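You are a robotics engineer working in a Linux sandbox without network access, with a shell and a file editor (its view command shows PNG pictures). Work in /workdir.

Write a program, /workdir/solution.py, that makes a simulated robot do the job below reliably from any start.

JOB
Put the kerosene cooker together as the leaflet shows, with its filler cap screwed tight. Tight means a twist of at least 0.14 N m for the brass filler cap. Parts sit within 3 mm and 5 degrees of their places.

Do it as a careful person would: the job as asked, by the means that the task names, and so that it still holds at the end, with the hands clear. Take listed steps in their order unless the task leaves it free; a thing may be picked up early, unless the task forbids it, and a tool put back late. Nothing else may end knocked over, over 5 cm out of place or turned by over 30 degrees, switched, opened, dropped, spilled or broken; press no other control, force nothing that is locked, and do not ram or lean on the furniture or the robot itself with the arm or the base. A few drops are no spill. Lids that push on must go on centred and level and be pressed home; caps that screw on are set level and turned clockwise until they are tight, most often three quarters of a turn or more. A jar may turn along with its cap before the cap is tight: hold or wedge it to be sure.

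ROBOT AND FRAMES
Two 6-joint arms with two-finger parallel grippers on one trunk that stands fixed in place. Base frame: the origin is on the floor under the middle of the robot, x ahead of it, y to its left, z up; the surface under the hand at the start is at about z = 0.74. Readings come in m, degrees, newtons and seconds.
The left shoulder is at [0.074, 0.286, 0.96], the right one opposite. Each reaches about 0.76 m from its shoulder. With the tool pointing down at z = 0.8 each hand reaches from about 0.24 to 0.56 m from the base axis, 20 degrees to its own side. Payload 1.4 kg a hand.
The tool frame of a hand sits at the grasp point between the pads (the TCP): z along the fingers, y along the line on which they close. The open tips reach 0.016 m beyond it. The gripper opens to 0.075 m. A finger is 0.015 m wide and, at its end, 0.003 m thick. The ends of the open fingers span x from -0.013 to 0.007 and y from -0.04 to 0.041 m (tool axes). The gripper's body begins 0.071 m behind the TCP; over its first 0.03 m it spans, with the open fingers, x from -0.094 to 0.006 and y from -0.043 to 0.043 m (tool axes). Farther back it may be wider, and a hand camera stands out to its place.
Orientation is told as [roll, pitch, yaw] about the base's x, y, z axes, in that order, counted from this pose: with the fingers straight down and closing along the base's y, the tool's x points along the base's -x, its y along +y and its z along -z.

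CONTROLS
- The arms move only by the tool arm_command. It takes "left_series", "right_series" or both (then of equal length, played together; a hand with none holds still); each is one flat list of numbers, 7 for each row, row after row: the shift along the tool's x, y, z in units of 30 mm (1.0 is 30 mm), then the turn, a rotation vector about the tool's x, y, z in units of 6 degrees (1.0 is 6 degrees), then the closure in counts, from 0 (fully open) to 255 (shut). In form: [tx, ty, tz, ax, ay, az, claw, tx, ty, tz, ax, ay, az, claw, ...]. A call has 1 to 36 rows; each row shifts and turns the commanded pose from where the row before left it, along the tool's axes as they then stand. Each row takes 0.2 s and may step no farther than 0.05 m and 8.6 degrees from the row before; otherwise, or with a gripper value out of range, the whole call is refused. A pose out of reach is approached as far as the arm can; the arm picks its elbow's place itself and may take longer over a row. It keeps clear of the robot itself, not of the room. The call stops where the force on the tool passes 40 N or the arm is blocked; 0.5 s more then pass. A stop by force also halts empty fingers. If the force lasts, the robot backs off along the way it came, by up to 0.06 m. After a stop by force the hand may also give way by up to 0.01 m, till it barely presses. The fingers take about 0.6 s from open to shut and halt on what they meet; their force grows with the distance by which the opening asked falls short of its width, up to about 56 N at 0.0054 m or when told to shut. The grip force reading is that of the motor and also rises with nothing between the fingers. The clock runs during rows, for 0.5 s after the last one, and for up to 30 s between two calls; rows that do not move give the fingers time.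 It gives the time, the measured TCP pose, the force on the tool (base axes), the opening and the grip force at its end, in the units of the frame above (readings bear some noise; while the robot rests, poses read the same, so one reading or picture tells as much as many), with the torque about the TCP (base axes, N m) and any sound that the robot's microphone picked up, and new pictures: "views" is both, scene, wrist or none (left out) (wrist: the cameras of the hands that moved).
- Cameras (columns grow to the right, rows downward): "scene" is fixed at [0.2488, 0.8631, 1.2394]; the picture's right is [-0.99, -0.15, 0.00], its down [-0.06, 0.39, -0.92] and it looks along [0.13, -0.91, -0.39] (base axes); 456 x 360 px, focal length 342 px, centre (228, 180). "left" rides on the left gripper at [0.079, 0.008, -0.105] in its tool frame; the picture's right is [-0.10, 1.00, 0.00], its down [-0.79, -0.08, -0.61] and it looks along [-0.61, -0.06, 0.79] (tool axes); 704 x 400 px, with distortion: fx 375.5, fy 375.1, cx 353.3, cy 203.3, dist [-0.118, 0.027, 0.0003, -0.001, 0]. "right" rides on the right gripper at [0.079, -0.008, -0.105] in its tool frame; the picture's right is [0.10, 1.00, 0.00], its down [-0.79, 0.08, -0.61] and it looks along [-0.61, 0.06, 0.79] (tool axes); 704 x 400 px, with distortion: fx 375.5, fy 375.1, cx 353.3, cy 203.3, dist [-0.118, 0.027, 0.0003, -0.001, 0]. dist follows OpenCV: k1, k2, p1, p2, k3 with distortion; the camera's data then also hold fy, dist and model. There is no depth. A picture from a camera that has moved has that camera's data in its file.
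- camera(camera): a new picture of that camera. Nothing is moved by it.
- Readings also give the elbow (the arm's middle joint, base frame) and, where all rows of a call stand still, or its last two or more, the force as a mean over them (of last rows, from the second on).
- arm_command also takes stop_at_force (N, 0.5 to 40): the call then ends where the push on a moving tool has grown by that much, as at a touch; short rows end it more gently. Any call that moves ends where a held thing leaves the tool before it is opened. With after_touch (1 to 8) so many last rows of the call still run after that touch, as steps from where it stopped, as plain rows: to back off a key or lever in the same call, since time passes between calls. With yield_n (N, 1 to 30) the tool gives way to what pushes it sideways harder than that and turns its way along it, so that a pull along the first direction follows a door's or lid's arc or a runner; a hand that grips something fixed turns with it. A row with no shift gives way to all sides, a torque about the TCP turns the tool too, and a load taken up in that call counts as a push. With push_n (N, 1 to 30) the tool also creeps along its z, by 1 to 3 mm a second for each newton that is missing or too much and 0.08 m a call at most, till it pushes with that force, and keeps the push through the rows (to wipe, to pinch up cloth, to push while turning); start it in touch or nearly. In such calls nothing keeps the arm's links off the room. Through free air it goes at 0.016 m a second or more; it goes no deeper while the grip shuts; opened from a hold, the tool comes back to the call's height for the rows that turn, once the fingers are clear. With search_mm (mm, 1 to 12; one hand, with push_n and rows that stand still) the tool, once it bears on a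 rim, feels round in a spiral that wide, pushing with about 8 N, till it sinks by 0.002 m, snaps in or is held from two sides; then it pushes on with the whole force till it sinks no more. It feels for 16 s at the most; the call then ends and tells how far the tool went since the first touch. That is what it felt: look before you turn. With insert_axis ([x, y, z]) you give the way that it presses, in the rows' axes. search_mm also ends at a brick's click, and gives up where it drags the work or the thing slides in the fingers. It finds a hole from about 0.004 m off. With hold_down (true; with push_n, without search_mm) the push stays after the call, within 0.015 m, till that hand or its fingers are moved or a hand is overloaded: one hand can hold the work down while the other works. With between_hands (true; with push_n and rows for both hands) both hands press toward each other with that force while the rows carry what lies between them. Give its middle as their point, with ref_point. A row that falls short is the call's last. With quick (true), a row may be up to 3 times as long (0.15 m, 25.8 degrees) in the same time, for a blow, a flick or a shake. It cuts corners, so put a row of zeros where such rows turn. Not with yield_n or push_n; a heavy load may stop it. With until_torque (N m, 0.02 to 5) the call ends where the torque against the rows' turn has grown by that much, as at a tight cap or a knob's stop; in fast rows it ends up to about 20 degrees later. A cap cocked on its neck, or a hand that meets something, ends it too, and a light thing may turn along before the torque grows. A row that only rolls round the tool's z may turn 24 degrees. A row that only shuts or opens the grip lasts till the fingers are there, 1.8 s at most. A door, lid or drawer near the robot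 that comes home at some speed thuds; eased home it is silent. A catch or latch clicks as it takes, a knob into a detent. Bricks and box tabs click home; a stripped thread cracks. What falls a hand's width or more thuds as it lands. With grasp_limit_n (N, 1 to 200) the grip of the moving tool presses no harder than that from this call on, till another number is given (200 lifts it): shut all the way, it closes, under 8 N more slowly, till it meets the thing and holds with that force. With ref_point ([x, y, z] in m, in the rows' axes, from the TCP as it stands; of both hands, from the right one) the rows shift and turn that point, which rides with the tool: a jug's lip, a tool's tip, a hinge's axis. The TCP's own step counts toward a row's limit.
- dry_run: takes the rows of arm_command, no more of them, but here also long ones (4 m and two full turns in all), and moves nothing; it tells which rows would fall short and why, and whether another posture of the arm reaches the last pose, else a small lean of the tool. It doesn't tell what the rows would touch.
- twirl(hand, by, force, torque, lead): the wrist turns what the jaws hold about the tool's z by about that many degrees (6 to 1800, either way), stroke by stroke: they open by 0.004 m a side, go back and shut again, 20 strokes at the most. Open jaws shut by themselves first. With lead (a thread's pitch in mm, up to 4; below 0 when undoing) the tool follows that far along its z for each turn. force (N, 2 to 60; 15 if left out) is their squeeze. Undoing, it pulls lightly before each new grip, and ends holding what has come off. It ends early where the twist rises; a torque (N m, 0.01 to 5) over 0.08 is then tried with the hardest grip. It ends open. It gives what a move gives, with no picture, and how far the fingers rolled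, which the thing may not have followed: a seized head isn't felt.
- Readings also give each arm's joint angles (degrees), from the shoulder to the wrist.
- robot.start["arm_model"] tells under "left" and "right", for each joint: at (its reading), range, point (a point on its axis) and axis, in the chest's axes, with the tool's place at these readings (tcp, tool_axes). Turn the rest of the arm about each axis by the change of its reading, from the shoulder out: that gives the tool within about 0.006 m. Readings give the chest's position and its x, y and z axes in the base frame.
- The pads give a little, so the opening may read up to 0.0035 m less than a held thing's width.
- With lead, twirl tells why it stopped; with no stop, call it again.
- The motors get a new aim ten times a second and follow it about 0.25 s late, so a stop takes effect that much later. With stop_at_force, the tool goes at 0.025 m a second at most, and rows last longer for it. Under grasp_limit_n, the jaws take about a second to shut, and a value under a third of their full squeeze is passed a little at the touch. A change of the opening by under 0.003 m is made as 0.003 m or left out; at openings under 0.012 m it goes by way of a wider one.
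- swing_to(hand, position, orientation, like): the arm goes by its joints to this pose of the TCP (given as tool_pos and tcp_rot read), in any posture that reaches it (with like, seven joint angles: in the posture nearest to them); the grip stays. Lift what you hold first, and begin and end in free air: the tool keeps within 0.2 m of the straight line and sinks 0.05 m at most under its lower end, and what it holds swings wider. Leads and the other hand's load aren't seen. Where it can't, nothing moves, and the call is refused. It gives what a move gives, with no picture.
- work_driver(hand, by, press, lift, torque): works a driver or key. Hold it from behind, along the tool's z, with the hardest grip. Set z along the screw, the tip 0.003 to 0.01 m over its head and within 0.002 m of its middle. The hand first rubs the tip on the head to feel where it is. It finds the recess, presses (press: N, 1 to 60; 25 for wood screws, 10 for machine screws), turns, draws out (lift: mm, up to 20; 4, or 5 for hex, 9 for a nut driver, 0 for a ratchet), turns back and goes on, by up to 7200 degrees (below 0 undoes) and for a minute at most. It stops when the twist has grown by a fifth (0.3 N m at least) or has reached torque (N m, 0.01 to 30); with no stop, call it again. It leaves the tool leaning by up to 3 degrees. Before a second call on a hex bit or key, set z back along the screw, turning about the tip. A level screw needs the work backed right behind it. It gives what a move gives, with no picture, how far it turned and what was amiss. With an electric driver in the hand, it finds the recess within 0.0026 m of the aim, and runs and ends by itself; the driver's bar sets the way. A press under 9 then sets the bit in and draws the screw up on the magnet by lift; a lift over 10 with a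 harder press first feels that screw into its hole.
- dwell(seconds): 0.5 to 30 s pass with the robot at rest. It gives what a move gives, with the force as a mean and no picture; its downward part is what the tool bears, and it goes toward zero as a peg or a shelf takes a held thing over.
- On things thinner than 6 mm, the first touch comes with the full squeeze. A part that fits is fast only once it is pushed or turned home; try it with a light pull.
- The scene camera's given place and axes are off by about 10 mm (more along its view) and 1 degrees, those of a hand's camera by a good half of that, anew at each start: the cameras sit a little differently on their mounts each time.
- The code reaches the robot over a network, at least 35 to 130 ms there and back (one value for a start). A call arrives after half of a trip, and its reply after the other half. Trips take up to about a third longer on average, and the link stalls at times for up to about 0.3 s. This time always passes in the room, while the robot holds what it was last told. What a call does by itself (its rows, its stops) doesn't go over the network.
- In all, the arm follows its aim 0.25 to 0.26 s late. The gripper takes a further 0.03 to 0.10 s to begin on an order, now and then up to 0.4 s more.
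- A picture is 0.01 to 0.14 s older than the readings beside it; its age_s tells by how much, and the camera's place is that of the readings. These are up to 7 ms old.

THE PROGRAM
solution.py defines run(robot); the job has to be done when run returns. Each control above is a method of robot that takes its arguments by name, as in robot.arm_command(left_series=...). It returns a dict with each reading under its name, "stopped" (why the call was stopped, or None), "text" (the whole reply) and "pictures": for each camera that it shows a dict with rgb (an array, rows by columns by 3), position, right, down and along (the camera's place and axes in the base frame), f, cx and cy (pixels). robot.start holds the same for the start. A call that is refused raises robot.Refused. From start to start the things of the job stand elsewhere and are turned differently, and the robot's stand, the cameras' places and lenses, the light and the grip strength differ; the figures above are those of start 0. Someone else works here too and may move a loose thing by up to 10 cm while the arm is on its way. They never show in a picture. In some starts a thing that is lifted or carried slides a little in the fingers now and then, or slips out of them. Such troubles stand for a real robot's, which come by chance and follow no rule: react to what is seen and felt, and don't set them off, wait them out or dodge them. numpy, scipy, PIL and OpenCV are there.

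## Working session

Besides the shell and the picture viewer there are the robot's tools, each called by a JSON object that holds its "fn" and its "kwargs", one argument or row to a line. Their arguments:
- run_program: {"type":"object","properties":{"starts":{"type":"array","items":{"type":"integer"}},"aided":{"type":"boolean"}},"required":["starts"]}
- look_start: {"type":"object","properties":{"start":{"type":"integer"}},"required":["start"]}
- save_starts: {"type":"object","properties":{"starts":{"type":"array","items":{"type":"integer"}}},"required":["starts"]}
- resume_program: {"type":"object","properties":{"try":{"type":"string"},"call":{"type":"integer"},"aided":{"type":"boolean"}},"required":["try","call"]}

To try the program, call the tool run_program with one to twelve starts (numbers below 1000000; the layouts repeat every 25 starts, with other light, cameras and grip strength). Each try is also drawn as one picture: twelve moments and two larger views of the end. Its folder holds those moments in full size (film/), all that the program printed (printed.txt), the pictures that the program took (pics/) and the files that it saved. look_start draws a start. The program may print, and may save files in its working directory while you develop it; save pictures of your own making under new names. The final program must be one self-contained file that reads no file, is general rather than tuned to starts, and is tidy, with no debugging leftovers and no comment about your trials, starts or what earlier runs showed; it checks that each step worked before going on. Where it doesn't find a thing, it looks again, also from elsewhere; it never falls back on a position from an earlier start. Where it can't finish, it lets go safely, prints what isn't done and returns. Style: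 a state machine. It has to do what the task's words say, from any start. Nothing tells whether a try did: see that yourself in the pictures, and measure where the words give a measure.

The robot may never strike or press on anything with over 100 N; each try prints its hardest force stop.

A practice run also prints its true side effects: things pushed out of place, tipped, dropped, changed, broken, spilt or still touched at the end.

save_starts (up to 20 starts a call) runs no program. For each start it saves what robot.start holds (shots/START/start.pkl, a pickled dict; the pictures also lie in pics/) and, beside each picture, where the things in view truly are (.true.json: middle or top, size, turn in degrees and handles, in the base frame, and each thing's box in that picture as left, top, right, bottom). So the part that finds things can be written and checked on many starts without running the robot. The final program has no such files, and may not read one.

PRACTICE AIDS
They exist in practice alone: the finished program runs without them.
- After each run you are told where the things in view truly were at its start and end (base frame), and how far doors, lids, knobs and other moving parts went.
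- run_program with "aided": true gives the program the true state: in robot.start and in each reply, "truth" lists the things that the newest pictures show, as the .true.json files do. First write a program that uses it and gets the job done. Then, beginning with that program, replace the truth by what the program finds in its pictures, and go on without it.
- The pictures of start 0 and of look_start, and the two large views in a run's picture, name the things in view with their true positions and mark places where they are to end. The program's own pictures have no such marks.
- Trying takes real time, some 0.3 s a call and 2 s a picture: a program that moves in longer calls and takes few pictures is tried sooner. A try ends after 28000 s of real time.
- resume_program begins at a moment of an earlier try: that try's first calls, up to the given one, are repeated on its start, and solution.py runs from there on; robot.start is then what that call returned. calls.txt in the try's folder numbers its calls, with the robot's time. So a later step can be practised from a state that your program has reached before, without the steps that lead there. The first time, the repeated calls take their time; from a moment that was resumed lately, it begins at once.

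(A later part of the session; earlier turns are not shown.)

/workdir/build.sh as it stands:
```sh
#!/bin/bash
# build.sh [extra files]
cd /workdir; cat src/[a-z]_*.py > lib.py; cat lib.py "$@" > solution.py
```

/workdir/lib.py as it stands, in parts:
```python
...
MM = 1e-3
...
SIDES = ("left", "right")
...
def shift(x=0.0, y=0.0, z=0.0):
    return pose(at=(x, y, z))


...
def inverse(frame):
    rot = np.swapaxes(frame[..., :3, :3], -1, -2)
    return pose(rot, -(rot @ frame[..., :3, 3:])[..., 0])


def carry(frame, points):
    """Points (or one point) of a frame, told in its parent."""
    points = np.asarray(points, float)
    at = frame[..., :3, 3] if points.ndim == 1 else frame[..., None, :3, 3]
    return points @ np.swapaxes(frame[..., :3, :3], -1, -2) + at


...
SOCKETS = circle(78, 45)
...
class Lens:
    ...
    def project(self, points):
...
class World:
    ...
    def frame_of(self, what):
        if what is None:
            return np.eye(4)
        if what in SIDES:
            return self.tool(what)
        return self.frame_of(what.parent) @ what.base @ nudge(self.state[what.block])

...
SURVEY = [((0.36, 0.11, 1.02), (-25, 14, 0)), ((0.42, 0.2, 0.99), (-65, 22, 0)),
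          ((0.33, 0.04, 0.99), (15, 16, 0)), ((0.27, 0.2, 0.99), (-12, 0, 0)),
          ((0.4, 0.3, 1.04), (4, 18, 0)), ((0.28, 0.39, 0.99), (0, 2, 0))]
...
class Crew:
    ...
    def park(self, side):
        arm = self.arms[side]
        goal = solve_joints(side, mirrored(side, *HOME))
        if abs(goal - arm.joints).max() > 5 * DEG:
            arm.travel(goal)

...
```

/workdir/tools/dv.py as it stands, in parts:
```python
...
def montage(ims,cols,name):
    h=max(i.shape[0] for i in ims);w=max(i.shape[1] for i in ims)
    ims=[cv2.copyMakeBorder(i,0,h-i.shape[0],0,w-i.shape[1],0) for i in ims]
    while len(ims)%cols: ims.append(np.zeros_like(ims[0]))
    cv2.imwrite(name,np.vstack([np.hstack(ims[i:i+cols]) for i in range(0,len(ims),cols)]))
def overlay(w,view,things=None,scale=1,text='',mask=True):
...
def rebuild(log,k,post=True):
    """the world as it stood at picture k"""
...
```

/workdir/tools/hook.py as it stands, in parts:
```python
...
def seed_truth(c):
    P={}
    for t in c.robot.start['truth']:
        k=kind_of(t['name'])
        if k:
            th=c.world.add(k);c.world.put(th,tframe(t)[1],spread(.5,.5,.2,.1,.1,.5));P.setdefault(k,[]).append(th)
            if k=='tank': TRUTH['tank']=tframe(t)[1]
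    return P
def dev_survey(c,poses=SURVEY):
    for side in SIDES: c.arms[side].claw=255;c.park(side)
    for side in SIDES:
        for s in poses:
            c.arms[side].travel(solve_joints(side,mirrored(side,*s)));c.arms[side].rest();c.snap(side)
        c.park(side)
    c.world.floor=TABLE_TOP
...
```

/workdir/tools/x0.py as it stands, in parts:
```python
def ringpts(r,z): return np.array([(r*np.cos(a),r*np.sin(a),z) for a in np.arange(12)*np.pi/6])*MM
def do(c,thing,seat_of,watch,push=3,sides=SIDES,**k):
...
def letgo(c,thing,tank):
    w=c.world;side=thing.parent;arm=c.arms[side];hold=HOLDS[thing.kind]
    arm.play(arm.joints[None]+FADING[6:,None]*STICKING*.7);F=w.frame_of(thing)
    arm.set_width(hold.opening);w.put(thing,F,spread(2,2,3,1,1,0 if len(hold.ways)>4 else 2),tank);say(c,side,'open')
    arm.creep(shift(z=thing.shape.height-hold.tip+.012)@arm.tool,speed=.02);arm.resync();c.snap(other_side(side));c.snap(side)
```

```bash
cd /workdir && d=$(ls -d runs/*_start0 | tail -1); tail -n +5 $d/printed.txt | grep -v "^ pic" | cut -c1-260
```

```text
===== cap right 0.8 pitch 0.0
picked c26 t59.6 r w25.8 F[-0.1, 0.1, -0.6] q[ 11.3  27.3 114.4  36.7  88.6   1.8] 
hover c36 t86.5 r w25.8 F[0.5, 0.5, 1.2] q[35.4 35.8 86.5 55.4 87.9  6. ] off [1.6 1.6 1.6] [ 0.3 -0.4 -0. ]
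hover c41 t98.3 r w25.8 F[-0.1, -1.0, -1.4] q[35.2 35.9 86.8 55.3 88.   5.7] off [1.6 0.  0.3] [ 0.  -0.4  0.1]
hover c46 t110.2 r w25.8 F[-0.6, 0.0, -0.2] q[35.3 35.9 86.8 55.4 87.8  5.7] off [0.5 0.8 2.5] [ 0.1 -0.2  0.2]
down c47 t114.6 r w25.8 F[-0.6, 1.1, -0.2] q[35.2 36.6 88.3 53.2 87.8  5.9] off [ 0.4 -0.1  0.3] [ 0.1 -0.2 -0.1]
push c49 t118.3 r w25.8 F[0.7, 1.5, 3.4] q[35.1 37.4 87.1 54.3 87.6  5.8] off [ 0.1 -0.3 -0.3] [-0.3 -0.3 -0.1]
0 10 c 54 60 True raw ([0.06, 0.0, 0.08], [0.7, -0.8, 3.4]) lag 0.03 | [0.03, -0.08, -0.03] [-0.5, 0.2, 1.3] lag -0.06 w26.4 g13.5 (-30.0, [0.817, 0.837]) ([0.44, -0.08, 0.787], -90.0)
1 10 c 62 160 True raw ([0.04, -0.01, 0.08], [1.9, 1.9, 1.2]) lag 0.72 | [0.02, -0.04, 0.07] [-1.6, -0.4, -0.5] lag 0.12 w26.2 g12.0 (-130.0, [0.816, 0.836]) ([0.44, -0.08, 0.787], -90.0)
2 10 c 70 260 True raw ([-0.04, 0.01, 0.06], [2.6, 2.0, 2.7]) lag 0.46 | [0.01, -0.03, 0.0] [-0.3, -0.8, 0.3] lag 0.26 w26.0 g9.1 (134.0, [0.816, 0.836]) ([0.44, -0.08, 0.787], -90.0)
3 10 c 78 360 True raw ([-0.03, 0.02, 0.02], [0.1, 0.9, 1.8]) lag 0.31 | [0.06, -0.11, -0.05] [-2.9, -1.4, 1.6] lag 0.01 w26.6 g7.1 (35.0, [0.815, 0.836]) ([0.44, -0.08, 0.787], -90.0)
4 10 c 86 460 True raw ([0.01, -0.01, 0.07], [1.0, 1.7, 0.0]) lag 0.47 | [0.02, -0.06, -0.01] [0.0, -0.2, 0.2] lag 0.27 w26.4 g9.8 (-64.0, [0.815, 0.835]) ([0.44, -0.08, 0.787], -90.0)
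5 10 c 94 560 True raw ([0.01, 0.06, 0.07], [2.5, 1.3, 1.7]) lag 0.32 | [0.01, -0.03, 0.06] [-0.5, 0.2, 1.3] lag 0.04 w26.0 g10.6 (-163.0, [0.815, 0.835]) ([0.44, -0.08, 0.787], -90.0)
6 10 c 102 660 True raw ([-0.1, 0.14, 0.07], [3.6, 2.1, 1.1]) lag 0.17 | [0.02, -0.08, 0.05] [0.0, 0.1, 1.1] lag 0.12 w26.2 g11.6 (97.0, [0.814, 0.834]) ([0.44, -0.08, 0.787], -90.0)
7 10 c 110 760 True raw ([0.07, -0.03, 0.04], [1.5, 1.3, 2.2]) lag 0.54 | [0.09, -0.07, -0.01] [-2.0, -1.4, -0.4] lag 0.26 w26.6 g6.9 (-1.0, [0.814, 0.834]) ([0.44, -0.08, 0.787], -90.0)
8 10 c 118 793 True raw ([-0.04, 0.07, 0.08], [-0.6, -0.6, 0.0]) lag 0.42 | [0.08, 0.06, 0.04] [-1.9, -1.2, -0.2] lag 0.34 w26.0 g12.7 (-34.0, [0.814, 0.834]) ([0.44, -0.08, 0.787], -90.0)
8 10 c 121 826 True raw ([0.07, -0.01, 0.08], [2.4, 0.6, 3.2]) lag 0.16 | [0.07, -0.04, 0.0] [-2.1, -0.3, 0.4] lag 0.22 w26.0 g12.5 (-67.0, [0.814, 0.834]) ([0.44, -0.08, 0.787], -90.0)
8 10 c 124 860 True raw ([-0.03, 0.04, 0.08], [2.6, 1.8, 1.0]) lag 0.17 | [0.06, -0.08, 0.04] [-1.9, -0.6, 0.5] lag 0.11 w26.0 g13.2 (-101.0, [0.813, 0.833]) ([0.44, -0.08, 0.787], -90.0)
9 10 c 132 893 True raw ([0.02, -0.04, -0.01], [-3.1, -1.1, -0.3]) lag 0.18 | [-0.06, -0.05, -0.03] [1.2, 0.9, 0.0] lag -0.01 w26.0 g10.3 (-132.0, [0.813, 0.833]) ([0.44, -0.08, 0.787], -90.0)
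9 10 c 135 926 True raw ([-0.04, 0.07, 0.04], [4.4, 2.0, 1.4]) lag 0.16 | [0.12, 0.03, -0.06] [1.0, -0.5, 1.1] lag -0.04 w26.0 g9.9 (-165.0, [0.813, 0.833]) ([0.44, -0.08, 0.787], -90.0)
9 10 c 138 960 True raw ([0.03, 0.0, 0.07], [0.6, 0.1, 2.0]) lag 0.07 | [0.14, -0.1, -0.02] [-2.8, -0.2, -0.2] lag -0.22 w26.0 g9.9 (161.0, [0.813, 0.833]) ([0.44, -0.08, 0.787], -90.0)
10 10 c 146 993 True raw ([0.0, -0.04, 0.07], [-2.8, -1.8, -0.1]) lag 0.69 | [0.02, -0.02, 0.02] [-0.5, -1.3, 1.6] lag 0.50 w26.6 g8.5 (130.0, [0.813, 0.833]) ([0.44, -0.08, 0.787], -90.0)
10 10 c 149 1026 True raw ([0.01, 0.04, 0.04], [2.4, 1.2, 2.5]) lag 0.45 | [-0.02, -0.04, -0.02] [-1.2, -1.1, 0.7] lag 0.45 w26.6 g8.1 (97.0, [0.813, 0.833]) ([0.44, -0.08, 0.787], -90.0)
10 10 c 152 1060 True raw ([0.01, -0.05, 0.06], [1.4, 0.8, 1.4]) lag 0.39 | [0.02, 0.04, -0.01] [-0.3, -0.4, 0.9] lag 0.24 w26.6 g8.6 (63.0, [0.813, 0.833]) ([0.44, -0.08, 0.787], -90.0)
11 10 c 160 1093 True raw ([-0.01, 0.03, 0.13], [1.3, 0.6, 1.2]) lag 0.79 | [-0.02, -0.02, 0.04] [-0.2, 0.4, 1.7] lag 0.53 w26.2 g9.5 (46.0, [0.813, 0.833]) ([0.44, -0.08, 0.787], -90.0)
11 10 c 163 1126 True raw ([-0.03, 0.03, 0.14], [3.2, 1.1, 1.4]) lag 0.93 | [0.03, -0.02, 0.05] [-1.7, -1.5, 0.1] lag 0.85 w26.2 g9.6 (43.0, [0.813, 0.833]) ([0.44, -0.08, 0.787], -90.0)
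11 10 c 166 1160 True raw ([0.13, 0.01, 0.14], [2.0, 0.1, 0.4]) lag 1.06 | [-0.02, -0.06, 0.03] [-0.9, -0.2, 0.1] lag 0.51 w26.2 g9.3 (43.0, [0.813, 0.833]) ([0.44, -0.08, 0.787], -90.0)
12 10 c 174 1193 True raw ([0.08, 0.01, 0.15], [-0.9, -1.5, 0.2]) lag 0.76 | [0.03, -0.01, 0.02] [-0.3, -0.6, 0.4] lag 0.28 w26.6 g7.2 (42.0, [0.813, 0.833]) ([0.44, -0.08, 0.787], -90.0)
12 10 c 177 1226 True raw ([0.02, 0.05, 0.11], [4.0, 0.9, 1.4]) lag 0.80 | [0.04, -0.02, 0.05] [0.5, -0.6, 0.6] lag 0.55 w26.4 g6.7 (43.0, [0.813, 0.833]) ([0.44, -0.08, 0.787], -90.0)
12 10 c 180 1260 True raw ([-0.02, 0.0, 0.13], [3.1, 1.5, 0.6]) lag 0.75 | [0.06, -0.05, 0.04] [1.4, 0.4, -0.4] lag 0.29 w26.2 g10.7 (43.0, [0.813, 0.833]) ([0.44, -0.08, 0.787], -90.0)
13 10 c 188 1293 True raw ([0.01, 0.06, 0.09], [-3.0, -1.8, 1.0]) lag 0.43 | [0.01, 0.01, 0.03] [0.5, 0.4, 1.4] lag 0.38 w26.6 g7.1 (42.0, [0.813, 0.833]) ([0.44, -0.08, 0.787], -90.0)
13 10 c 191 1326 True raw ([0.0, 0.0, 0.09], [4.1, 2.3, 0.9]) lag 0.74 | [-0.05, 0.01, 0.07] [0.8, 0.3, 1.8] lag 0.63 w26.2 g10.9 (42.0, [0.813, 0.833]) ([0.44, -0.08, 0.787], -90.0)
13 10 c 194 1360 True raw ([-0.02, 0.02, 0.08], [3.2, 0.5, 1.7]) lag 0.09 | [-0.01, 0.01, -0.01] [0.7, -1.6, 1.3] lag 0.16 w22.6 g9.6 (41.0, [0.813, 0.833]) ([0.44, -0.08, 0.787], -90.0)
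14 10 c 202 1393 True raw ([0.02, -0.01, 0.17], [-3.1, -3.5, 0.8]) lag 0.91 | [0.0, -0.01, 0.1] [0.1, -0.1, 0.4] lag 0.68 w26.4 g11.9 (39.0, [0.813, 0.833]) ([0.44, -0.08, 0.787], -90.0)
15 10 c 210 1395 True raw ([0.06, -0.02, 0.11], [-1.8, -1.6, 1.4]) lag 0.81 | [-0.05, 0.05, 0.06] [-0.2, 0.5, 1.4] lag 0.72 w26.4 g10.2 (39.0, [0.813, 0.833]) ([0.44, -0.08, 0.787], -90.0)
15 10 c 213 1397 True raw ([0.01, 0.04, 0.16], [-2.8, -2.0, 0.5]) lag 0.86 | [0.06, 0.07, 0.04] [-0.4, -1.4, 1.0] lag 0.50 w26.4 g10.1 (39.0, [0.813, 0.833]) ([0.44, -0.08, 0.787], -90.0)
15 10 c 216 1399 True raw ([0.02, 0.03, 0.18], [0.8, -0.3, 0.9]) lag 0.82 | [-0.01, 0.01, 0.07] [1.3, 1.3, 2.0] lag 0.40 w26.4 g9.9 (39.0, [0.813, 0.833]) ([0.44, -0.08, 0.787], -90.0)
15 10 c 219 1401 True raw ([0.01, 0.04, 0.15], [-1.5, -1.7, 1.7]) lag 0.84 | [-0.01, -0.07, 0.03] [-0.3, -0.5, 0.7] lag 0.59 w26.4 g10.1 (39.0, [0.813, 0.833]) ([0.44, -0.08, 0.787], -90.0)
16 20 c 227 1403 True raw ([0.04, -0.05, 0.17], [-2.9, -1.8, -0.3]) lag 1.06 | [0.02, 0.05, 0.12] [1.7, 1.2, 1.5] lag 0.91 w26.2 g16.1 (39.0, [0.813, 0.833]) ([0.44, -0.08, 0.787], -90.0)
16 20 c 230 1405 True raw ([-0.02, 0.06, 0.2], [-1.8, -2.6, -0.5]) lag 1.31 | [0.05, 0.05, 0.17] [-0.5, -1.5, -0.4] lag 1.17 w26.2 g16.6 (39.0, [0.813, 0.833]) ([0.44, -0.08, 0.787], -90.0)
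16 20 c 233 1407 True raw ([0.02, 0.11, 0.18], [-1.1, -1.9, 0.2]) lag 1.19 | [-0.05, -0.01, 0.12] [1.0, 1.5, 0.5] lag 1.02 w26.2 g16.5 (39.0, [0.813, 0.833]) ([0.44, -0.08, 0.787], -90.0)
16 20 c 236 1409 True raw ([-0.04, 0.02, 0.19], [-1.9, -1.2, 0.4]) lag 0.87 | [-0.01, 0.01, 0.14] [-0.6, -0.5, 0.5] lag 0.76 w26.2 g16.2 (39.0, [0.813, 0.833]) ([0.44, -0.08, 0.787], -90.0)
17 50 c 244 1411 True raw ([0.12, -0.04, 0.24], [-1.6, -2.4, 2.8]) lag 1.36 | [0.02, 0.04, 0.12] [0.2, -0.8, 1.7] lag 1.19 w25.8 g48.1 (38.0, [0.813, 0.833]) ([0.44, -0.08, 0.787], -90.0)
17 50 c 247 1413 True raw ([0.09, -0.06, 0.26], [-1.6, -1.3, 2.0]) lag 1.87 | [-0.02, 0.11, 0.1] [0.7, 0.0, 2.7] lag 1.66 w25.8 g48.1 (37.0, [0.812, 0.833]) ([0.44, -0.08, 0.787], -90.0)
17 50 c 250 1415 True raw ([0.17, 0.31, 0.31], [0.4, -2.2, 1.9]) lag 1.72 | [0.07, 0.11, 0.15] [0.6, -1.0, 3.0] lag 1.54 w25.8 g48.4 (35.0, [0.812, 0.833]) ([0.44, -0.08, 0.787], -90.0)
17 50 c 253 1417 True raw ([0.03, 0.14, 0.28], [-0.9, -1.0, 2.1]) lag 1.95 | [0.06, 0.23, 0.15] [1.2, -0.3, 2.3] lag 1.74 w25.8 g47.9 (34.0, [0.812, 0.833]) ([0.44, -0.08, 0.787], -90.0)
18 50 c 261 1419 True raw ([0.07, -0.21, 0.18], [-2.1, -3.5, -0.1]) lag 1.27 | [-0.04, 0.07, 0.11] [0.1, -0.4, 0.7] lag 1.22 w25.8 g47.3 (34.0, [0.812, 0.833]) ([0.44, -0.08, 0.787], -90.0)
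18 50 c 264 1421 True raw ([0.06, 0.16, 0.25], [-0.4, 0.2, 1.1]) lag 1.72 | [-0.01, 0.12, 0.13] [0.1, -0.2, 0.1] lag 1.58 w25.8 g47.7 (32.0, [0.812, 0.833]) ([0.44, -0.08, 0.787], -90.0)
18 50 c 267 1423 True raw ([0.0, 0.09, 0.26], [-2.1, -1.7, 1.7]) lag 1.85 | [0.0, 0.03, 0.22] [-0.2, -1.0, -0.6] lag 1.70 w25.8 g47.6 (30.0, [0.812, 0.832]) ([0.44, -0.08, 0.787], -90.0)
18 50 c 270 1425 True raw ([-0.04, -0.06, 0.35], [0.4, 0.2, 0.1]) lag 2.23 | [0.08, 0.16, 0.16] [0.6, -0.6, 0.5] lag 2.16 w25.8 g47.6 (29.0, [0.812, 0.833]) ([0.44, -0.08, 0.787], -90.0)
```

```bash
cd /workdir && cat > tools/x3.py <<'EOF'
def experiment(c):
    P=seed_truth(c);w=c.world;dev_survey(c,SURVEY[:1]+SURVEY[2:5]);tank=P['tank'][0]
    for leg,(x,y,_) in zip(P['leg'],SOCKETS):
        side,arm,o=do(c,leg,lambda:w.frame_of(tank)@shift(x*MM,y*MM,57*MM),ringpts(9,15));letgo(c,leg,tank)
    t=P['support'][0];side,arm,o=do(c,t,lambda:w.frame_of(tank)@shift(z=.191),np.array([(x,y,14) for x,y,_ in SOCKETS]*3)*MM);letgo(c,t,tank)
    for side in SIDES: c.park(side)
EOF
./build.sh tools/hook.py tools/x0.py tools/x3.py && echo ok
```

```text
ok
```

{"fn": "run_program", "kwargs": {
  "starts": [0],
  "aided": true
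}}

```text
start 0: the program ran to its end; ended at 612 s after 242 calls; force stops 0; side effects: none; picture: runs/013_start0/film.png
truly, at the start (base frame, m): teal kerosene tank middle [0.44, -0.08, 0.787], turned -90.0 degrees; wick burner middle [0.297, 0.127, 0.791], turned -22.0 degrees; capped inner sleeve middle [0.286, 0.32, 0.791], turned -20.0 degrees; pierced outer sleeve middle [0.515, 0.26, 0.789], turned 37.0 degrees; red heat jacket middle [0.531, 0.119, 0.797], turned -168.0 degrees; cooker leg middle [0.295, -0.425, 0.827], turned -90.0 degrees; cooker leg middle [0.365, -0.425, 0.827], turned -90.0 degrees; cooker leg middle [0.435, -0.425, 0.827], turned -90.0 degrees; cooker leg middle [0.505, -0.425, 0.827], turned -90.0 degrees; black pan support middle [0.55, -0.297, 0.765], turned -62.0 degrees; brass filler cap middle [0.356, -0.239, 0.762], turned 10.0 degrees; cream work board middle [0.4, -0.08, 0.754], turned -90.0 degrees
truly, at the end (base frame, m): teal kerosene tank middle [0.44, -0.08, 0.787], turned -90.0 degrees; wick burner middle [0.297, 0.127, 0.791], turned -22.0 degrees; capped inner sleeve middle [0.286, 0.32, 0.791], turned -20.0 degrees; pierced outer sleeve middle [0.515, 0.26, 0.789], turned 37.0 degrees; red heat jacket middle [0.531, 0.119, 0.797], turned -168.0 degrees; cooker leg middle [0.44, -0.206, 0.759], turned 89.0 degrees; cooker leg middle [0.509, -0.016, 0.821], turned -35.0 degrees; cooker leg middle [0.393, -0.025, 0.883], turned -35.0 degrees; cooker leg middle [0.393, -0.135, 0.883], turned -45.0 degrees; black pan support middle [0.454, -0.08, 0.933], turned 0.0 degrees; brass filler cap middle [0.356, -0.239, 0.762], turned 10.0 degrees; cream work board middle [0.4, -0.08,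 0.754], turned -90.0 degrees
[ 8.9 53.7 70.6 36.8 96.4 25.5] 
 pic63 c217 r [-0.1  0.9  0.3 -0.2  0.1 -0. ] tan49 bur35 inn43 out54 jac54 leg55 boa73 leg10 sup40 leg11 support: true [ -2.  -2. 224.] tilt 0 z [0.962, 0.989] | err [ 0.5 -0.1 -0.2] est tilt 0.5
 pic64 c220 l [-0.   0.2 -1.  -0.2 -0.1 -0. ] leg25 leg30 sup39 boa68 leg19 leg11 support: true [ -2.  -2. 224.] tilt 0 z [0.962, 0.99] | err [ 0.5 -0.2 -0.3] est tilt 0.4
hover c221 t558.1 r w28.7 F[0.1, -0.4, -2.8] q[39.2 22.7 76.5 58.2 86.5 -4.6] off [-0.2 -0.1 -0.2] [ 0.  -0.2  0.3]
 pic65 c222 r [-0.4 -0.5  0.  -0.   0.1  0.1] tan48 bur33 inn39 out54 jac60 leg58 sup40 boa72 leg16 leg11 support: true [  0.   1. 222.] tilt 0 z [0.96, 0.987] | err [-0.  -0.4 -0.2] est tilt 0.1
 pic66 c223 l [ 0.6  0.1 -1.  -0.1  0.   0.1] leg28 leg30 sup40 boa69 leg14 leg13 support: true [  0.   1. 222.] tilt 0 z [0.96, 0.987] | err [-0.  -0.4 -0.3] est tilt 0.1
hover c226 t570.8 r w28.7 F[0.5, 1.2, -2.0] q[39.2 23.2 75.6 59.  86.8 -4.4] off [ 0.7 -1.   0.1] [-0.4 -0.  -0.1]
 pic67 c227 r [-0.2  0.2  0.1 -0.1  0.  -0. ] tan45 bur33 inn42 out55 jac57 leg54 sup40 boa71 leg13 leg11 support: true [  1.   1. 222.] tilt 0 z [0.96, 0.988] | err [-0.2 -0.4  0.1] est tilt 0.4
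 pic68 c228 l [ 0.7  0.2 -0.9 -0.   0.   0. ] leg28 leg27 sup40 boa66 leg15 leg12 support: true [  1.   1. 222.] tilt 0 z [0.96, 0.988] | err [-0.2 -0.4 -0.1] est tilt 0.4
hover c231 t583.3 r w28.7 F[0.4, -0.4, -3.0] q[39.1 22.9 76.6 57.9 86.5 -4.4] off [ 0.9 -0.4 -0.3] [-0.  -0.1 -0.1]
down c232 t588.1 r w28.7 F[0.8, 0.1, -1.7] q[39.3 22.9 80.3 54.3 86.5 -4.4] off [ 0.4  0.9 -0.6] [-0.  -0.   0.1]
 pic69 c233 l [ 1.  -0.  -1.  -0.1 -0.   0.1] leg29 leg40 boa69 sup39 leg7 support: true [  0.   1. 203.] tilt 0 z [0.942, 0.968] | err [-0.4 -0.6  0.1] est tilt 0.2
push c234 t592.0 r w28.7 F[-0.9, -0.8, -1.4] q[39.3 23.  80.6 54.1 86.3 -4.3] off [-0.5  0.4 -2.1] [ 0.1  0.4 -0.1]
 pic70 c235 l [ 0.9  0.4 -1.  -0.1 -0.   0.1] leg27 leg40 boa69 sup41 leg12 support: true [ -1.   0. 202.] tilt 1 z [0.94, 0.968] | err [ 0.2 -0.2 -0.4] est tilt 0.5
open c237 t595.9 r w41.6 F[0.3, -0.2, -0.9] q[39.2 23.  80.5 53.4 86.8 -4.3] 
 pic71 c239 l [ 0.8  0.3 -1.  -0.   0.   0.1] leg-10 leg-2 boa66 leg19 leg10 sup8 support: true [  0.  14. 181.] tilt 27 z [0.886, 0.979] | err [ -1.6 -13.7  21.3] est tilt 0.3
 pic72 c240 r [-0.7 -0.2 -0.2  0.1 -0.1 -0.1] tan21 bur36 inn40 out47 jac52 leg-1 boa70 leg9 sup3 leg4 support: true [  0.  14. 181.] tilt 27 z [0.886, 0.979] | err [ -1.6 -13.7  21.3] est tilt 0.3
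```

```bash
cd /workdir && d=$(ls -d runs/*_start0 | tail -1); tail -n +9 $d/printed.txt | sed -E 's/^ pic([0-9]+) c[0-9]+ (.) \[[^]]*\] (.*) (leg|support): true/ p\1 \2 \3 T/' | sed -E 's/(tan|bur|inn|out|jac|cap|boa)-?[0-9]+ ?//g' | cut -c1-170
```

```text
===== leg right 0.0 pitch 20.0
 p8 r leg40 leg31 sup40 leg53 leg53 T [ 345. -145.   75.] tilt 0 z [0.754, 0.901] | err [-0.2 -0.2  0.7] est tilt 0.0
 p9 r leg54 leg56 sup41 T [ 345. -145.   75.] tilt 0 z [0.754, 0.901] | err [-0.3 -0.3  0.8] est tilt 0.1
 p10 r leg45 leg32 leg31 sup39 leg61 T [ 344. -147.   99.] tilt 0 z [0.778, 0.925] | err [-1.3 -1.3  2.6] est tilt 0.9
picked c38 t74.9 r w11.8 F[0.8, 0.1, -0.1] q[-28.9 -10.3 129.6  39.2  89.7   1.4] 
 p11 r sup37 leg50 T [ 53.  59. 151.] tilt 1 z [0.829, 0.976] | err [ 1.8 -2.8  3.4] est tilt 0.8
 p12 l leg35 sup42 leg-1 T [ 53.  59. 151.] tilt 1 z [0.829, 0.976] | err [ 2.1 -3.3  3.2] est tilt 0.7
hover c50 t112.5 r w11.8 F[0.6, -0.3, 0.1] q[20.8 36.1 62.  62.2 90.1  6.2] off [-1.9  0.2 -1.7] [-0.   0.5  0.1]
 p13 r leg53 sup38 T [ 53.  56. 144.] tilt 2 z [0.822, 0.97] | err [ 2.3 -3.2  3.7] est tilt 0.4
 p14 l leg2 leg35 sup42 T [ 53.  56. 144.] tilt 2 z [0.822, 0.97] | err [ 2.3 -3.1  3.7] est tilt 0.5
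hover c55 t124.2 r w11.8 F[0.1, 0.1, -0.4] q[20.6 36.6 61.2 62.3 90.2  6.1] off [ 0.3  0.4 -1. ] [0.1 0.1 0.2]
 p15 r leg50 sup36 T [ 53.  59. 145.] tilt 2 z [0.823, 0.971] | err [ 2.1 -3.3  3.6] est tilt 0.2
 p16 l leg1 leg32 sup45 T [ 53.  59. 145.] tilt 2 z [0.823, 0.971] | err [ 2.1 -3.2  3.5] est tilt 0.2
hover c60 t136.1 r w11.8 F[2.2, 0.6, 0.7] q[20.7 36.4 61.2 62.1 90.2  6. ] off [1.3 1.  2.1] [ 0.2 -0.3  0.2]
down c61 t141.3 r w11.8 F[-2.7, -0.8, 1.6] q[20.7 34.5 65.3 58.8 90.5  6.4] off [ 0.2 -0.  15.8] [ 0.5 -1.5 -0.2]
 p17 l leg16 leg34 sup43 leg44 T [ 53.  61. 144.] tilt 0 z [0.823, 0.97] | err [-0.2 -0.9  1.6] est tilt 0.4
push c63 t145.9 r w11.8 F[-0.8, -0.7, 6.3] q[20.6 31.  71.2 54.3 90.3  6. ] off [ 1.5  0.3 14.5] [ 0.5 -1.5  0.1]
 p18 l leg16 leg34 sup43 leg46 T [ 54.  58. 144.] tilt 2 z [0.823, 0.97] | err [-0.2  0.   1.4] est tilt 1.5
open c66 t149.9 r w27.7 F[-0.4, 0.4, -0.1] q[20.5 30.9 71.1 54.1 90.2  6. ] 
  SOUND 67 ['heard: thud']
 p19 l leg5 leg34 sup40 leg7 T [177.   1.  14.] tilt 98 z [0.748, 0.785] | err [-123.6   58.5  133.3] est tilt 1.9
 p20 r sup49 leg2 T [177.   1.  14.] tilt 98 z [0.748, 0.785] | err [-123.6   58.5  133.3] est tilt 1.9
===== leg right 0.1 pitch 28.0
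 p21 r leg48 leg43 leg27 sup40 T [345. -75.  75.] tilt 0 z [0.754, 0.901] | err [-0.1 -0.   0.4] est tilt 0.0
 p22 r leg56 leg54 leg33 sup37 T [345. -75.  75.] tilt 0 z [0.754, 0.901] | err [-0.1 -0.1  0.4] est tilt 0.0
 p23 r leg45 leg21 sup39 leg67 T [344. -77.  98.] tilt 1 z [0.777, 0.924] | err [-1.2 -1.3  1.5] est tilt 0.3
picked c81 t189.2 r w12.0 F[0.5, 0.2, -0.9] q[-22.2  -2.6 125.3  28.3  92.7   7.6] 
 p24 r leg48 leg5 T [-57.  56. 149.] tilt 1 z [0.828, 0.975] | err [ 2.6 -3.   2.6] est tilt 0.5
 p25 l leg19 sup31 leg6 leg11 T [-57.  56. 149.] tilt 1 z [0.827, 0.975] | err [ 2.7 -3.6  2.4] est tilt 0.4
hover c93 t228.3 r w12.0 F[0.7, 0.3, -0.6] q[32.5 40.2 56.4 55.1 89.7  3.5] off [-0.7 -0.1  0.1] [-0.1  0.1 -0.2]
 p26 r leg46 leg2 T [-58.  57. 147.] tilt 2 z [0.825, 0.973] | err [ 2.3 -2.7  2.6] est tilt 0.2
 p27 l leg3 leg20 sup30 leg9 T [-58.  57. 147.] tilt 2 z [0.825, 0.973] | err [ 2.3 -2.8  2.6] est tilt 0.2
hover c98 t240.6 r w12.0 F[-0.4, -0.3, -0.4] q[32.5 40.3 55.6 55.3 89.5  3.3] off [0.5 1.  2.8] [ 0.3 -0.2  0.2]
 p28 r leg48 leg2 T [-60.  59. 150.] tilt 1 z [0.828, 0.976] | err [ 3.3 -2.9  2.5] est tilt 0.3
 p29 l leg8 leg21 sup37 leg13 T [-60.  59. 150.] tilt 1 z [0.828, 0.976] | err [ 3.3 -2.9  2.5] est tilt 0.3
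hover c103 t253.0 r w12.0 F[-2.0, -1.9, -1.7] q[32.4 40.  56.7 54.7 89.8  3.5] off [-0.4 -0.3  2. ] [-0.  -0.  -0.1]
down c104 t258.2 r w12.0 F[-2.1, -1.4, -2.3] q[32.4 39.6 60.8 49.5 89.7  3.2] off [5.  3.  5.6] [ 0.7 -1.3  0.2]
 p30 l leg19 sup36 leg7 leg41 T [-61.  65. 135.] tilt 0 z [0.813, 0.96] | err [-0.7  0.4  0.9] est tilt 0.3
push c106 t263.2 r w12.0 F[1.1, 0.0, 3.4] q[32.5 36.1 68.2 43.6 89.9  3.3] off [6.7 4.6 0.9] [ 0.9 -1.4  0. ]
 p31 l leg21 sup38 leg9 leg38 T [-60.  64. 131.] tilt 2 z [0.809, 0.956] | err [-1.5 -0.7  1.6] est tilt 1.7
open c109 t267.1 r w27.9 F[0.4, 0.2, 0.7] q[32.6 36.2 68.1 43.2 90.   3.3] 
 p32 l leg22 sup23 leg11 leg8 T [-64.  70.  70.] tilt 19 z [0.75, 0.894] | err [ 1.4 -5.1 63.3] est tilt 2.1
 p33 r leg13 T [-64.  70.  70.] tilt 19 z [0.75, 0.894] | err [ 1.4 -5.1 63.3] est tilt 2.1
===== leg right 0.0 pitch 20.0
 p34 r leg45 leg27 sup39 T [345.  -5.  75.] tilt 0 z [0.754, 0.901] | err [-0.2 -0.3  0.4] est tilt 0.1
 p35 r leg46 leg26 sup40 T [345.  -5.  75.] tilt 0 z [0.754, 0.901] | err [-0.2 -0.3  0.4] est tilt 0.1
 p36 r leg37 sup39 leg55 T [345.  -5.  99.] tilt 0 z [0.777, 0.925] | err [-0.2 -2.2  1.8] est tilt 1.2
picked c125 t310.8 r w11.8 F[0.1, 0.8, -0.9] q[-19.5  17.6 100.   40.4  87.7  -3.8] 
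 p37 r leg16 leg59 leg-0 T [-57. -53. 150.] tilt 2 z [0.829, 0.976] | err [ 1.7 -1.4  3.2] est tilt 0.2
 p38 l leg45 leg18 sup23 leg7 T [-58. -52. 151.] tilt 1 z [0.829, 0.976] | err [ 0.4 -0.8 -0.2] est tilt 1.2
hover c136 t343.3 r w11.8 F[-0.5, 0.0, -0.8] q[40.  23.1 80.3 54.4 86.3 -3.9] off [0.6 0.5 1.5] [ 0.  -0.1  0.1]
 p39 r leg55 leg19 leg-0 T [-56. -55. 151.] tilt 0 z [0.829, 0.977] | err [-0.   0.1  0.3] est tilt 0.1
 p40 l leg43 leg15 sup22 leg8 T [-56. -55. 151.] tilt 0 z [0.829, 0.977] | err [-0.   0.1  0.3] est tilt 0.1
hover c141 t356.0 r w11.8 F[-0.8, -0.8, -1.5] q[39.8 23.1 80.8 54.  86.4 -3.9] off [ 1.  -0.7 -0.8] [-0.1 -0.1 -0.1]
 p41 r leg56 leg20 leg0 T [-55. -54. 149.] tilt 0 z [0.827, 0.974] | err [ 0.2 -0.4 -0.2] est tilt 0.1
 p42 l leg45 leg18 sup20 leg4 T [-55. -54. 149.] tilt 0 z [0.827, 0.974] | err [ 0.2 -0.3 -0.2] est tilt 0.1
hover c146 t368.6 r w11.8 F[0.6, 0.4, 0.6] q[39.9 23.  81.2 53.5 86.2 -4. ] off [0.5 0.7 0.5] [ 0.1 -0.1  0.2]
down c147 t373.6 r w11.8 F[-1.3, -1.2, -1.9] q[39.7 22.9 85.2 49.6 86.3 -3.8] off [ 0.8 -0.9  0.4] [ 0.1 -0.1 -0.2]
 p43 l leg18 sup21 leg8 leg53 T [-55. -55. 130.] tilt 0 z [0.809, 0.956] | err [0.1 0.4 0.9] est tilt 0.2
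push c149 t377.8 r w11.8 F[-0.8, -1.6, 0.3] q[39.8 22.8 85.5 49.4 86.3 -3.7] off [-0.  -0.5 -0.1] [-0.1 -0.1 -0.2]
 p44 l leg17 sup19 leg7 leg51 T [-55. -55. 130.] tilt 0 z [0.809, 0.956] | err [-0.3 -0.1  0.4] est tilt 0.4
open c152 t381.9 r w27.7 F[0.2, -0.3, -0.3] q[39.8 22.7 85.4 49.4 86.3 -3.8] 
 p45 l leg17 sup21 leg6 leg40 T [-56. -54. 130.] tilt 1 z [0.809, 0.956] | err [ 0.1  0.1 -0.8] est tilt 1.3
 p46 r leg14 leg54 leg1 T [-56. -54. 130.] tilt 1 z [0.809, 0.956] | err [-0.2  0.  -0.6] est tilt 1.4
===== leg right 0.0 pitch 20.0
 p47 r leg43 sup39 T [345.  65.  75.] tilt 0 z [0.754, 0.901] | err [-0.  -0.1  0.1] est tilt 0.1
 p48 r leg46 sup41 T [345.  65.  75.] tilt 0 z [0.754, 0.901] | err [-0.  -0.1  0.1] est tilt 0.1
 p49 r sup41 leg48 T [345.  63.  95.] tilt 1 z [0.774, 0.921] | err [-0.1 -2.   2. ] est tilt 0.7
picked c167 t418.7 r w11.8 F[1.9, 0.8, -0.6] q[-16.6  32.2  79.3  46.7  88.6  -1. ] 
 p50 r leg38 sup41 leg3 leg55 T [ 56. -54. 150.] tilt 2 z [0.828, 0.976] | err [ 2.  -2.8  4. ] est tilt 0.8
 p51 l leg8 sup29 leg18 leg11 T [ 56. -53. 151.] tilt 2 z [0.829, 0.976] | err [ 1.7 -3.6  3.3] est tilt 0.9
hover c178 t449.3 r w11.8 F[0.8, 0.3, -0.8] q[26.7 11.9 95.6 52.  87.5 -2.1] off [ 0.9 -0.   1.9] [ 0.2 -0.3 -0.1]
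 p52 r leg44 leg56 sup41 leg2 T [ 53. -50. 147.] tilt 2 z [0.826, 0.973] | err [ 2.4 -3.7  4.4] est tilt 0.6
 p53 l leg16 leg-6 sup31 leg7 T [ 53. -50. 147.] tilt 2 z [0.826, 0.973] | err [ 2.4 -3.7  4.4] est tilt 0.6
hover c183 t461.9 r w11.8 F[-0.7, -0.3, -0.5] q[26.9 12.1 95.5 52.2 87.6 -2.1] off [-0.2  0.1  0.8] [-0.1 -0.2  0.1]
 p54 r leg42 leg55 sup41 leg3 T [ 53. -52. 146.] tilt 2 z [0.825, 0.972] | err [ 2.2 -3.   4.4] est tilt 0.3
 p55 l leg17 leg-7 sup32 leg9 T [ 53. -52. 146.] tilt 2 z [0.825, 0.972] | err [ 2.2 -3.   4.4] est tilt 0.3
hover c187 t470.9 r w11.8 F[-1.0, 0.2, -1.1] q[26.8 12.7 95.6 52.1 87.5 -2. ] off [-0.3 -0.5 -0.5] [-0.1  0.3 -0.2]
down c188 t475.9 r w11.8 F[-1.5, -0.8, 0.3] q[27.  12.5 98.7 48.8 87.6 -2. ] off [-1.1  0.1  4.2] [ 0.  -0.1 -0. ]
 p56 l leg16 sup31 leg7 leg46 T [ 53. -53. 131.] tilt 3 z [0.809, 0.956] | err [-1.6 -0.4  1.9] est tilt 2.4
push c190 t480.9 r w11.8 F[-1.5, -0.5, 1.0] q[ 26.1   9.  103.4  45.1  86.5  -2.4] off [-0.8  0.4  1.6] [ 0.  -0.3 -0.1]
 p57 l leg13 sup33 leg8 leg47 T [ 55. -55. 130.] tilt 0 z [0.809, 0.956] | err [-0.9 -0.5  1.5] est tilt 0.7
open c193 t484.9 r w27.7 F[-0.2, 0.6, 0.9] q[ 26.    9.1 103.2  45.2  86.4  -2.5] 
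 p58 l leg15 sup35 leg10 leg42 T [ 56. -54. 130.] tilt 1 z [0.809, 0.956] | err [-1.6 -0.9 -0.1] est tilt 0.8
 p59 r leg42 sup37 leg2 leg17 leg40 T [ 56. -54. 130.] tilt 1 z [0.809, 0.956] | err [-0.  -0.1  0.2] est tilt 1.2
===== support right 0.4 pitch 20.0
 p60 r sup39 T [217. 110.  13.] tilt 0 z [0.752, 0.778] | err [ 0.1  0.1 -0.4] est tilt 0.1
 p61 r sup45 T [217. 110.  13.] tilt 0 z [0.752, 0.778] | err [ 0.1  0.1 -0.4] est tilt 0.1
 p62 r sup46 T [213. 104.  23.] tilt 2 z [0.758, 0.792] | err [-0.1 -0.5  0. ] est tilt 2.1
picked c211 t531.6 r w28.7 F[0.9, -0.2, -3.1] q[ 8.9 53.7 70.6 36.8 96.4 25.5] 
 p63 r leg55 leg10 sup40 leg11 T [ -2.  -2. 224.] tilt 0 z [0.962, 0.989] | err [ 0.5 -0.1 -0.2] est tilt 0.5
 p64 l leg25 leg30 sup39 leg19 leg11 T [ -2.  -2. 224.] tilt 0 z [0.962, 0.99] | err [ 0.5 -0.2 -0.3] est tilt 0.4
hover c221 t558.1 r w28.7 F[0.1, -0.4, -2.8] q[39.2 22.7 76.5 58.2 86.5 -4.6] off [-0.2 -0.1 -0.2] [ 0.  -0.2  0.3]
 p65 r leg58 sup40 leg16 leg11 T [  0.   1. 222.] tilt 0 z [0.96, 0.987] | err [-0.  -0.4 -0.2] est tilt 0.1
 p66 l leg28 leg30 sup40 leg14 leg13 T [  0.   1. 222.] tilt 0 z [0.96, 0.987] | err [-0.  -0.4 -0.3] est tilt 0.1
hover c226 t570.8 r w28.7 F[0.5, 1.2, -2.0] q[39.2 23.2 75.6 59.  86.8 -4.4] off [ 0.7 -1.   0.1] [-0.4 -0.  -0.1]
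 p67 r leg54 sup40 leg13 leg11 T [  1.   1. 222.] tilt 0 z [0.96, 0.988] | err [-0.2 -0.4  0.1] est tilt 0.4
 p68 l leg28 leg27 sup40 leg15 leg12 T [  1.   1. 222.] tilt 0 z [0.96, 0.988] | err [-0.2 -0.4 -0.1] est tilt 0.4
hover c231 t583.3 r w28.7 F[0.4, -0.4, -3.0] q[39.1 22.9 76.6 57.9 86.5 -4.4] off [ 0.9 -0.4 -0.3] [-0.  -0.1 -0.1]
down c232 t588.1 r w28.7 F[0.8, 0.1, -1.7] q[39.3 22.9 80.3 54.3 86.5 -4.4] off [ 0.4  0.9 -0.6] [-0.  -0.   0.1]
 p69 l leg29 leg40 sup39 leg7 T [  0.   1. 203.] tilt 0 z [0.942, 0.968] | err [-0.4 -0.6  0.1] est tilt 0.2
push c234 t592.0 r w28.7 F[-0.9, -0.8, -1.4] q[39.3 23.  80.6 54.1 86.3 -4.3] off [-0.5  0.4 -2.1] [ 0.1  0.4 -0.1]
 p70 l leg27 leg40 sup41 leg12 T [ -1.   0. 202.] tilt 1 z [0.94, 0.968] | err [ 0.2 -0.2 -0.4] est tilt 0.5
open c237 t595.9 r w41.6 F[0.3, -0.2, -0.9] q[39.2 23.  80.5 53.4 86.8 -4.3] 
 p71 l leg-10 leg-2 leg19 leg10 sup8 T [  0.  14. 181.] tilt 27 z [0.886, 0.979] | err [ -1.6 -13.7  21.3] est tilt 0.3
 p72 r leg-1 leg9 sup3 leg4 T [  0.  14. 181.] tilt 27 z [0.886, 0.979] | err [ -1.6 -13.7  21.3] est tilt 0.3
```

```bash
cd /workdir/tools && cat > r2.py <<'EOF'
from dv import *
log=pickle.load(open('/workdir/runs/013_start0/log.pkl','rb'))
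ims=[]
for k in (9,13,14,44):
    w,v,sc=rebuild(log,k);ims.append(overlay(w,v,text=str(k),mask=False))
montage(ims,2,'/workdir/v/a.png')
EOF
OMP_NUM_THREADS=1 python3 r2.py
```

```text
(no output)
```

View /workdir/v/a.png

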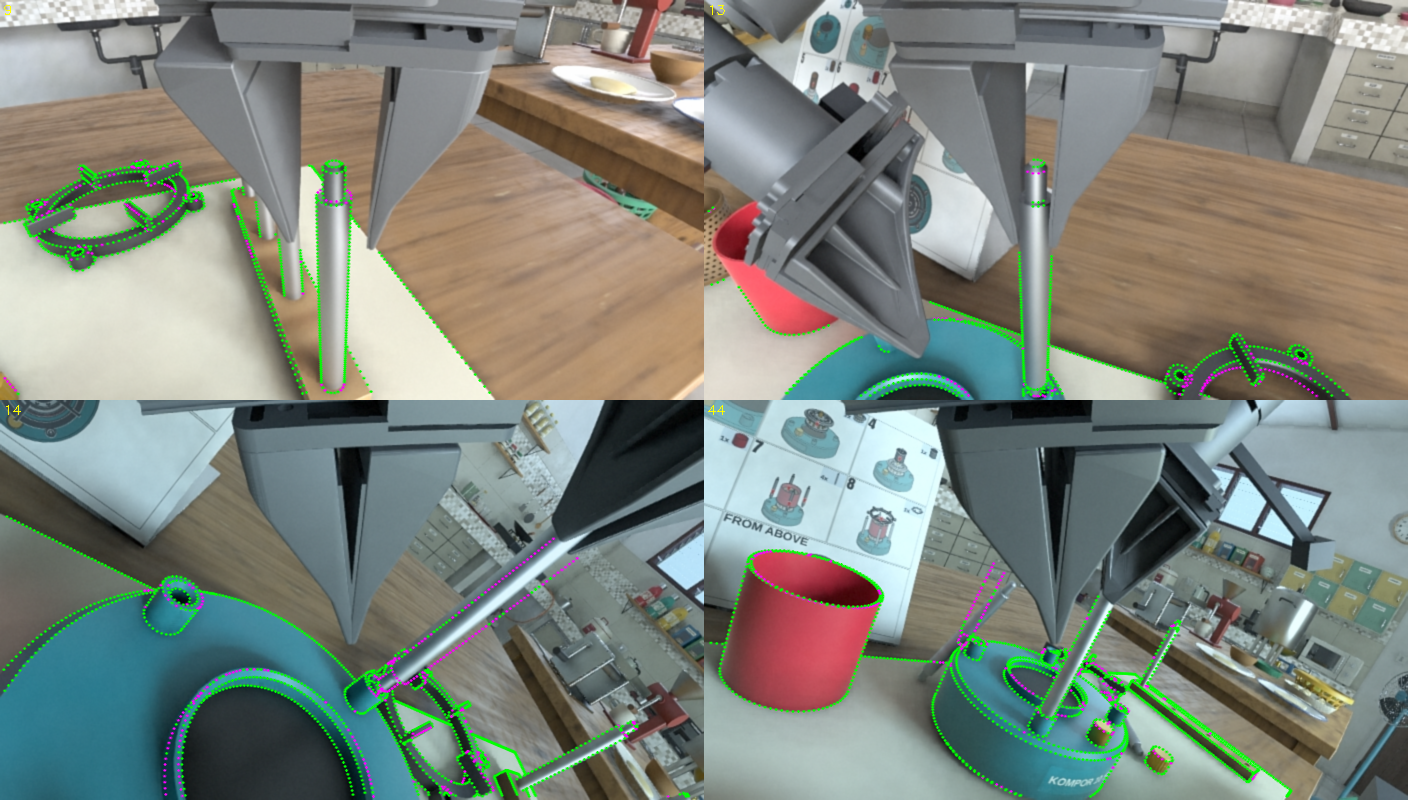

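```bash
cd /workdir/tools && cat > r3.py <<'EOF'
from dv import *
log=pickle.load(open('/workdir/runs/013_start0/log.pkl','rb'))
def crop(k,pt,size=36,scale=6,ov=False):
    p=log['pics'][k];lens=Lens(p['pic']);uv=lens.project(carry(inverse(p['cam']),pt))
    im=p['pic']['rgb'][...,::-1];M=np.array([[-scale,0,scale*(uv[0]+size)],[0,-scale,scale*(uv[1]+size)]],float)
    im=cv2.warpAffine((255*(im/255.)**.75).astype(np.uint8),M,(2*size*scale,2*size*scale),flags=cv2.INTER_CUBIC);cv2.putText(im,str(k),(3,14),0,.5,(0,255,255),1);return im
ims=[]
def legs(k): return [f for kk,f in log['pics'][k]['frames'] if kk=='leg']
for k,i,z in((9,0,.135),(10,0,.005),(14,0,.005),(40,2,.005),(46,2,.135),(59,3,.135)):
    ims.append(crop(k,carry(legs(k)[i],(0,0,z))))
montage(ims,3,'/workdir/v/a.png')
EOF
OMP_NUM_THREADS=1 python3 r3.py; sed -n 1,80p f3.py | cut -c1-220
```

```text
from off import *
from base import rpy2R
MN=pickle.load(open('d/mn.pkl','rb'))
L=pickle.load(open('runs/006_start0/log.pkl','rb'))
# vertices: x, y beyond half width, z (mm)
Vx=np.array([[6,0,16],[6,3,16],[-5,0,16],[6,7,-10],[6,4,-53],[6,24,-51],[-40,2,-21.]])
E=[(1,3,0),(3,5,0),(0,4,0),(2,6,1),(0,2,1)]
def samples(V,w,eye):
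    K=[]
    for s in(1,-1):
        for a,b,inner in E:
            if inner and s*eye[1]>w/2-.008: continue
            n=max(4,int(np.linalg.norm(V[a]-V[b])/1.5))
            K+=[(a,b,l,s) for l in np.linspace(.1,.9,n)]
    return np.array(K)
def pts(V,K,w):
    a,b=K[:,0].astype(int),K[:,1].astype(int)
    X=(V[a]+(V[b]-V[a])*K[:,2:3])/1e3;X[:,1]=(X[:,1]+w/2)*K[:,3];T=V[b]-V[a];T[:,1]*=K[:,3]
    return X,unit(T)
def outl(v,V,w,W):
    K=samples(V,w,inv(W)[:3,3]);X,T=pts(V,K,w);uv=v.project(apply(W,X));k=v.shows(uv);K,X,T,uv=K[k],X[k],T[k],uv[k]
    return dict(key=K,X=X,uv=uv,t=unit(v.project(apply(W,X+1e-4*T))-uv))
G=[]
for s in range(20):
    d=pickle.load(open(f'shots/{s}/start.pkl','rb'))
    for side in('left','right'):
        vs=[(View(d['pictures'][side]),d[side+'_width'])]
        if s==0: vs+=[(View(l['pic']),l['read'][side+'_width']) for l in L[:14] if l['side']==side]
        G.append([side,vs,inv(MN[side])])
def fit(g,V,reaches):
    W=g[2];W0=inv(MN[g[0]])
    for reach in reaches:
        M=[]
        for v,w in g[1]:
            e=outl(v,V,w,W);N,off,ww=v.match(e,reach);M.append((N,e['X'],ww))
        N,X,w=[np.concatenate([m[i] for m in M]) for i in range(3)]
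        for it in range(4):
            r,J=residual(N,X,W);ww=w/(1+(r/(.25*reach))**2)
            W=nudge(W,-np.linalg.solve(J.T@(J*ww[:,None])+np.diag([1e5]*3+[1e4]*3),J.T@(ww*r)))
    return W,(w*(abs(r)<1)).mean()
def init(g,V):
    v,w=g[1][0];best=[]
    for dz in np.arange(-.015,.0151,.003):
      for dx in np.arange(-.015,.0151,.003):
       for dy in np.arange(-.012,.0121,.003):
        W=inv(MN[g[0]])@pose(p=[dx,dy,dz]);e=outl(v,V,w,W);u=np.round(e['uv']).astype(int)
        best.append((edge_maps(v,4.)[bins(e['t']),u[:,1],u[:,0]].sum(),len(best),W))
    best.sort(reverse=True)
    R=[fit([g[0],g[1][:1],b[2]],V,(12,8,5,3)) for b in best[:6]]
    return max(R,key=lambda r:r[1])
if __name__=='__main__':
  for rnd in range(3):
    if rnd in(0,1):
        for g in G: g[2],q=init(g,Vx)
    for reach in(6,5,4,3,3,2.5,2.5,2):
        n=Vx.size;H=np.eye(n)*.3;gr=np.zeros(n);back=[];Q=[]
        for g in G:
            A,Jc,R,Wt=[],[],[],[]
            for v,w in g[1]:
                e=outl(v,Vx,w,g[2]);N,off,ww=v.match(e,reach);r,J=residual(N,e['X'],g[2]);K=e['key']
                a=np.zeros((len(r),len(Vx),3));j=J[:,:3]/1e3;j[:,1]*=K[:,3];i=np.arange(len(r))
                a[i,K[:,0].astype(int)]+=j*(1-K[:,2:3]);a[i,K[:,1].astype(int)]+=j*K[:,2:3]
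                A.append(a.reshape(len(r),-1));Jc.append(J);R.append(r);Wt.append(ww/(1+(r/(.25*reach))**2)*.5)
            A,Jc,R,Wt=map(np.concatenate,(A,Jc,R,Wt));Q.append((Wt*2*(abs(R)<1)).mean())
            # prior on the mount, about the camera
            C=inv(g[2]);d=offset(MN[g[0]],C);Ad=np.zeros((6,6));Rc,pc=g[2][:3,:3],g[2][:3,3]
            sk=np.array([[0,-pc[2],pc[1]],[pc[2],0,-pc[0]],[-pc[1],pc[0],0]]);Ad[:3,:3]=Ad[3:,3:]=-Rc;Ad[:3,3:]=-sk@Rc
            Pi=np.diag([1/.004**2]*3+[1/.008**2]*3)
            Hi=np.linalg.inv(Jc.T@(Jc*Wt[:,None])+Ad.T@Pi@Ad);B=A.T@(Jc*Wt[:,None]);gc=Jc.T@(Wt*R)+Ad.T@Pi@d
            H+=A.T@(A*Wt[:,None])-B@Hi@B.T;gr+=A.T@(Wt*R)-B@Hi@gc;back.append((Hi,B,gc))
        d=-np.linalg.solve(H,gr);Vx+=d.reshape(-1,3)
        for g,(Hi,B,gc) in zip(G,back): g[2]=nudge(g[2],-Hi@(gc+B.T@d))
    print(Vx.round(2),np.round(Q,2))
  D=np.array([np.r_[(inv(g[2])[:3,3]-MN[g[0]][:3,3])*1e3,np.degrees(offset(MN[g[0]],inv(g[2]))[3:])] for g in G]);print(D.round(1)[:10],D.mean(0),D.std(0))
  pickle.dump((Vx,[g[2] for g in G]),open('d/fing.pkl','wb'))
  ims=[]
  for g,k in((G[0],0),(G[0],4),(G[1],0),(G[7],0)):
    v,w=g[1][k];e=outl(v,Vx,w,g[2]);N,off,ww=v.match(e,3);ok=(ww>0)&(abs(off)<1)
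    ims.append(draw(v,[(e['uv'][ok],(0,255,0)),(e['uv'][~ok],(255,0,255))],1.4,(760,380)))
  montage(ims,2,'v/a.png')
```

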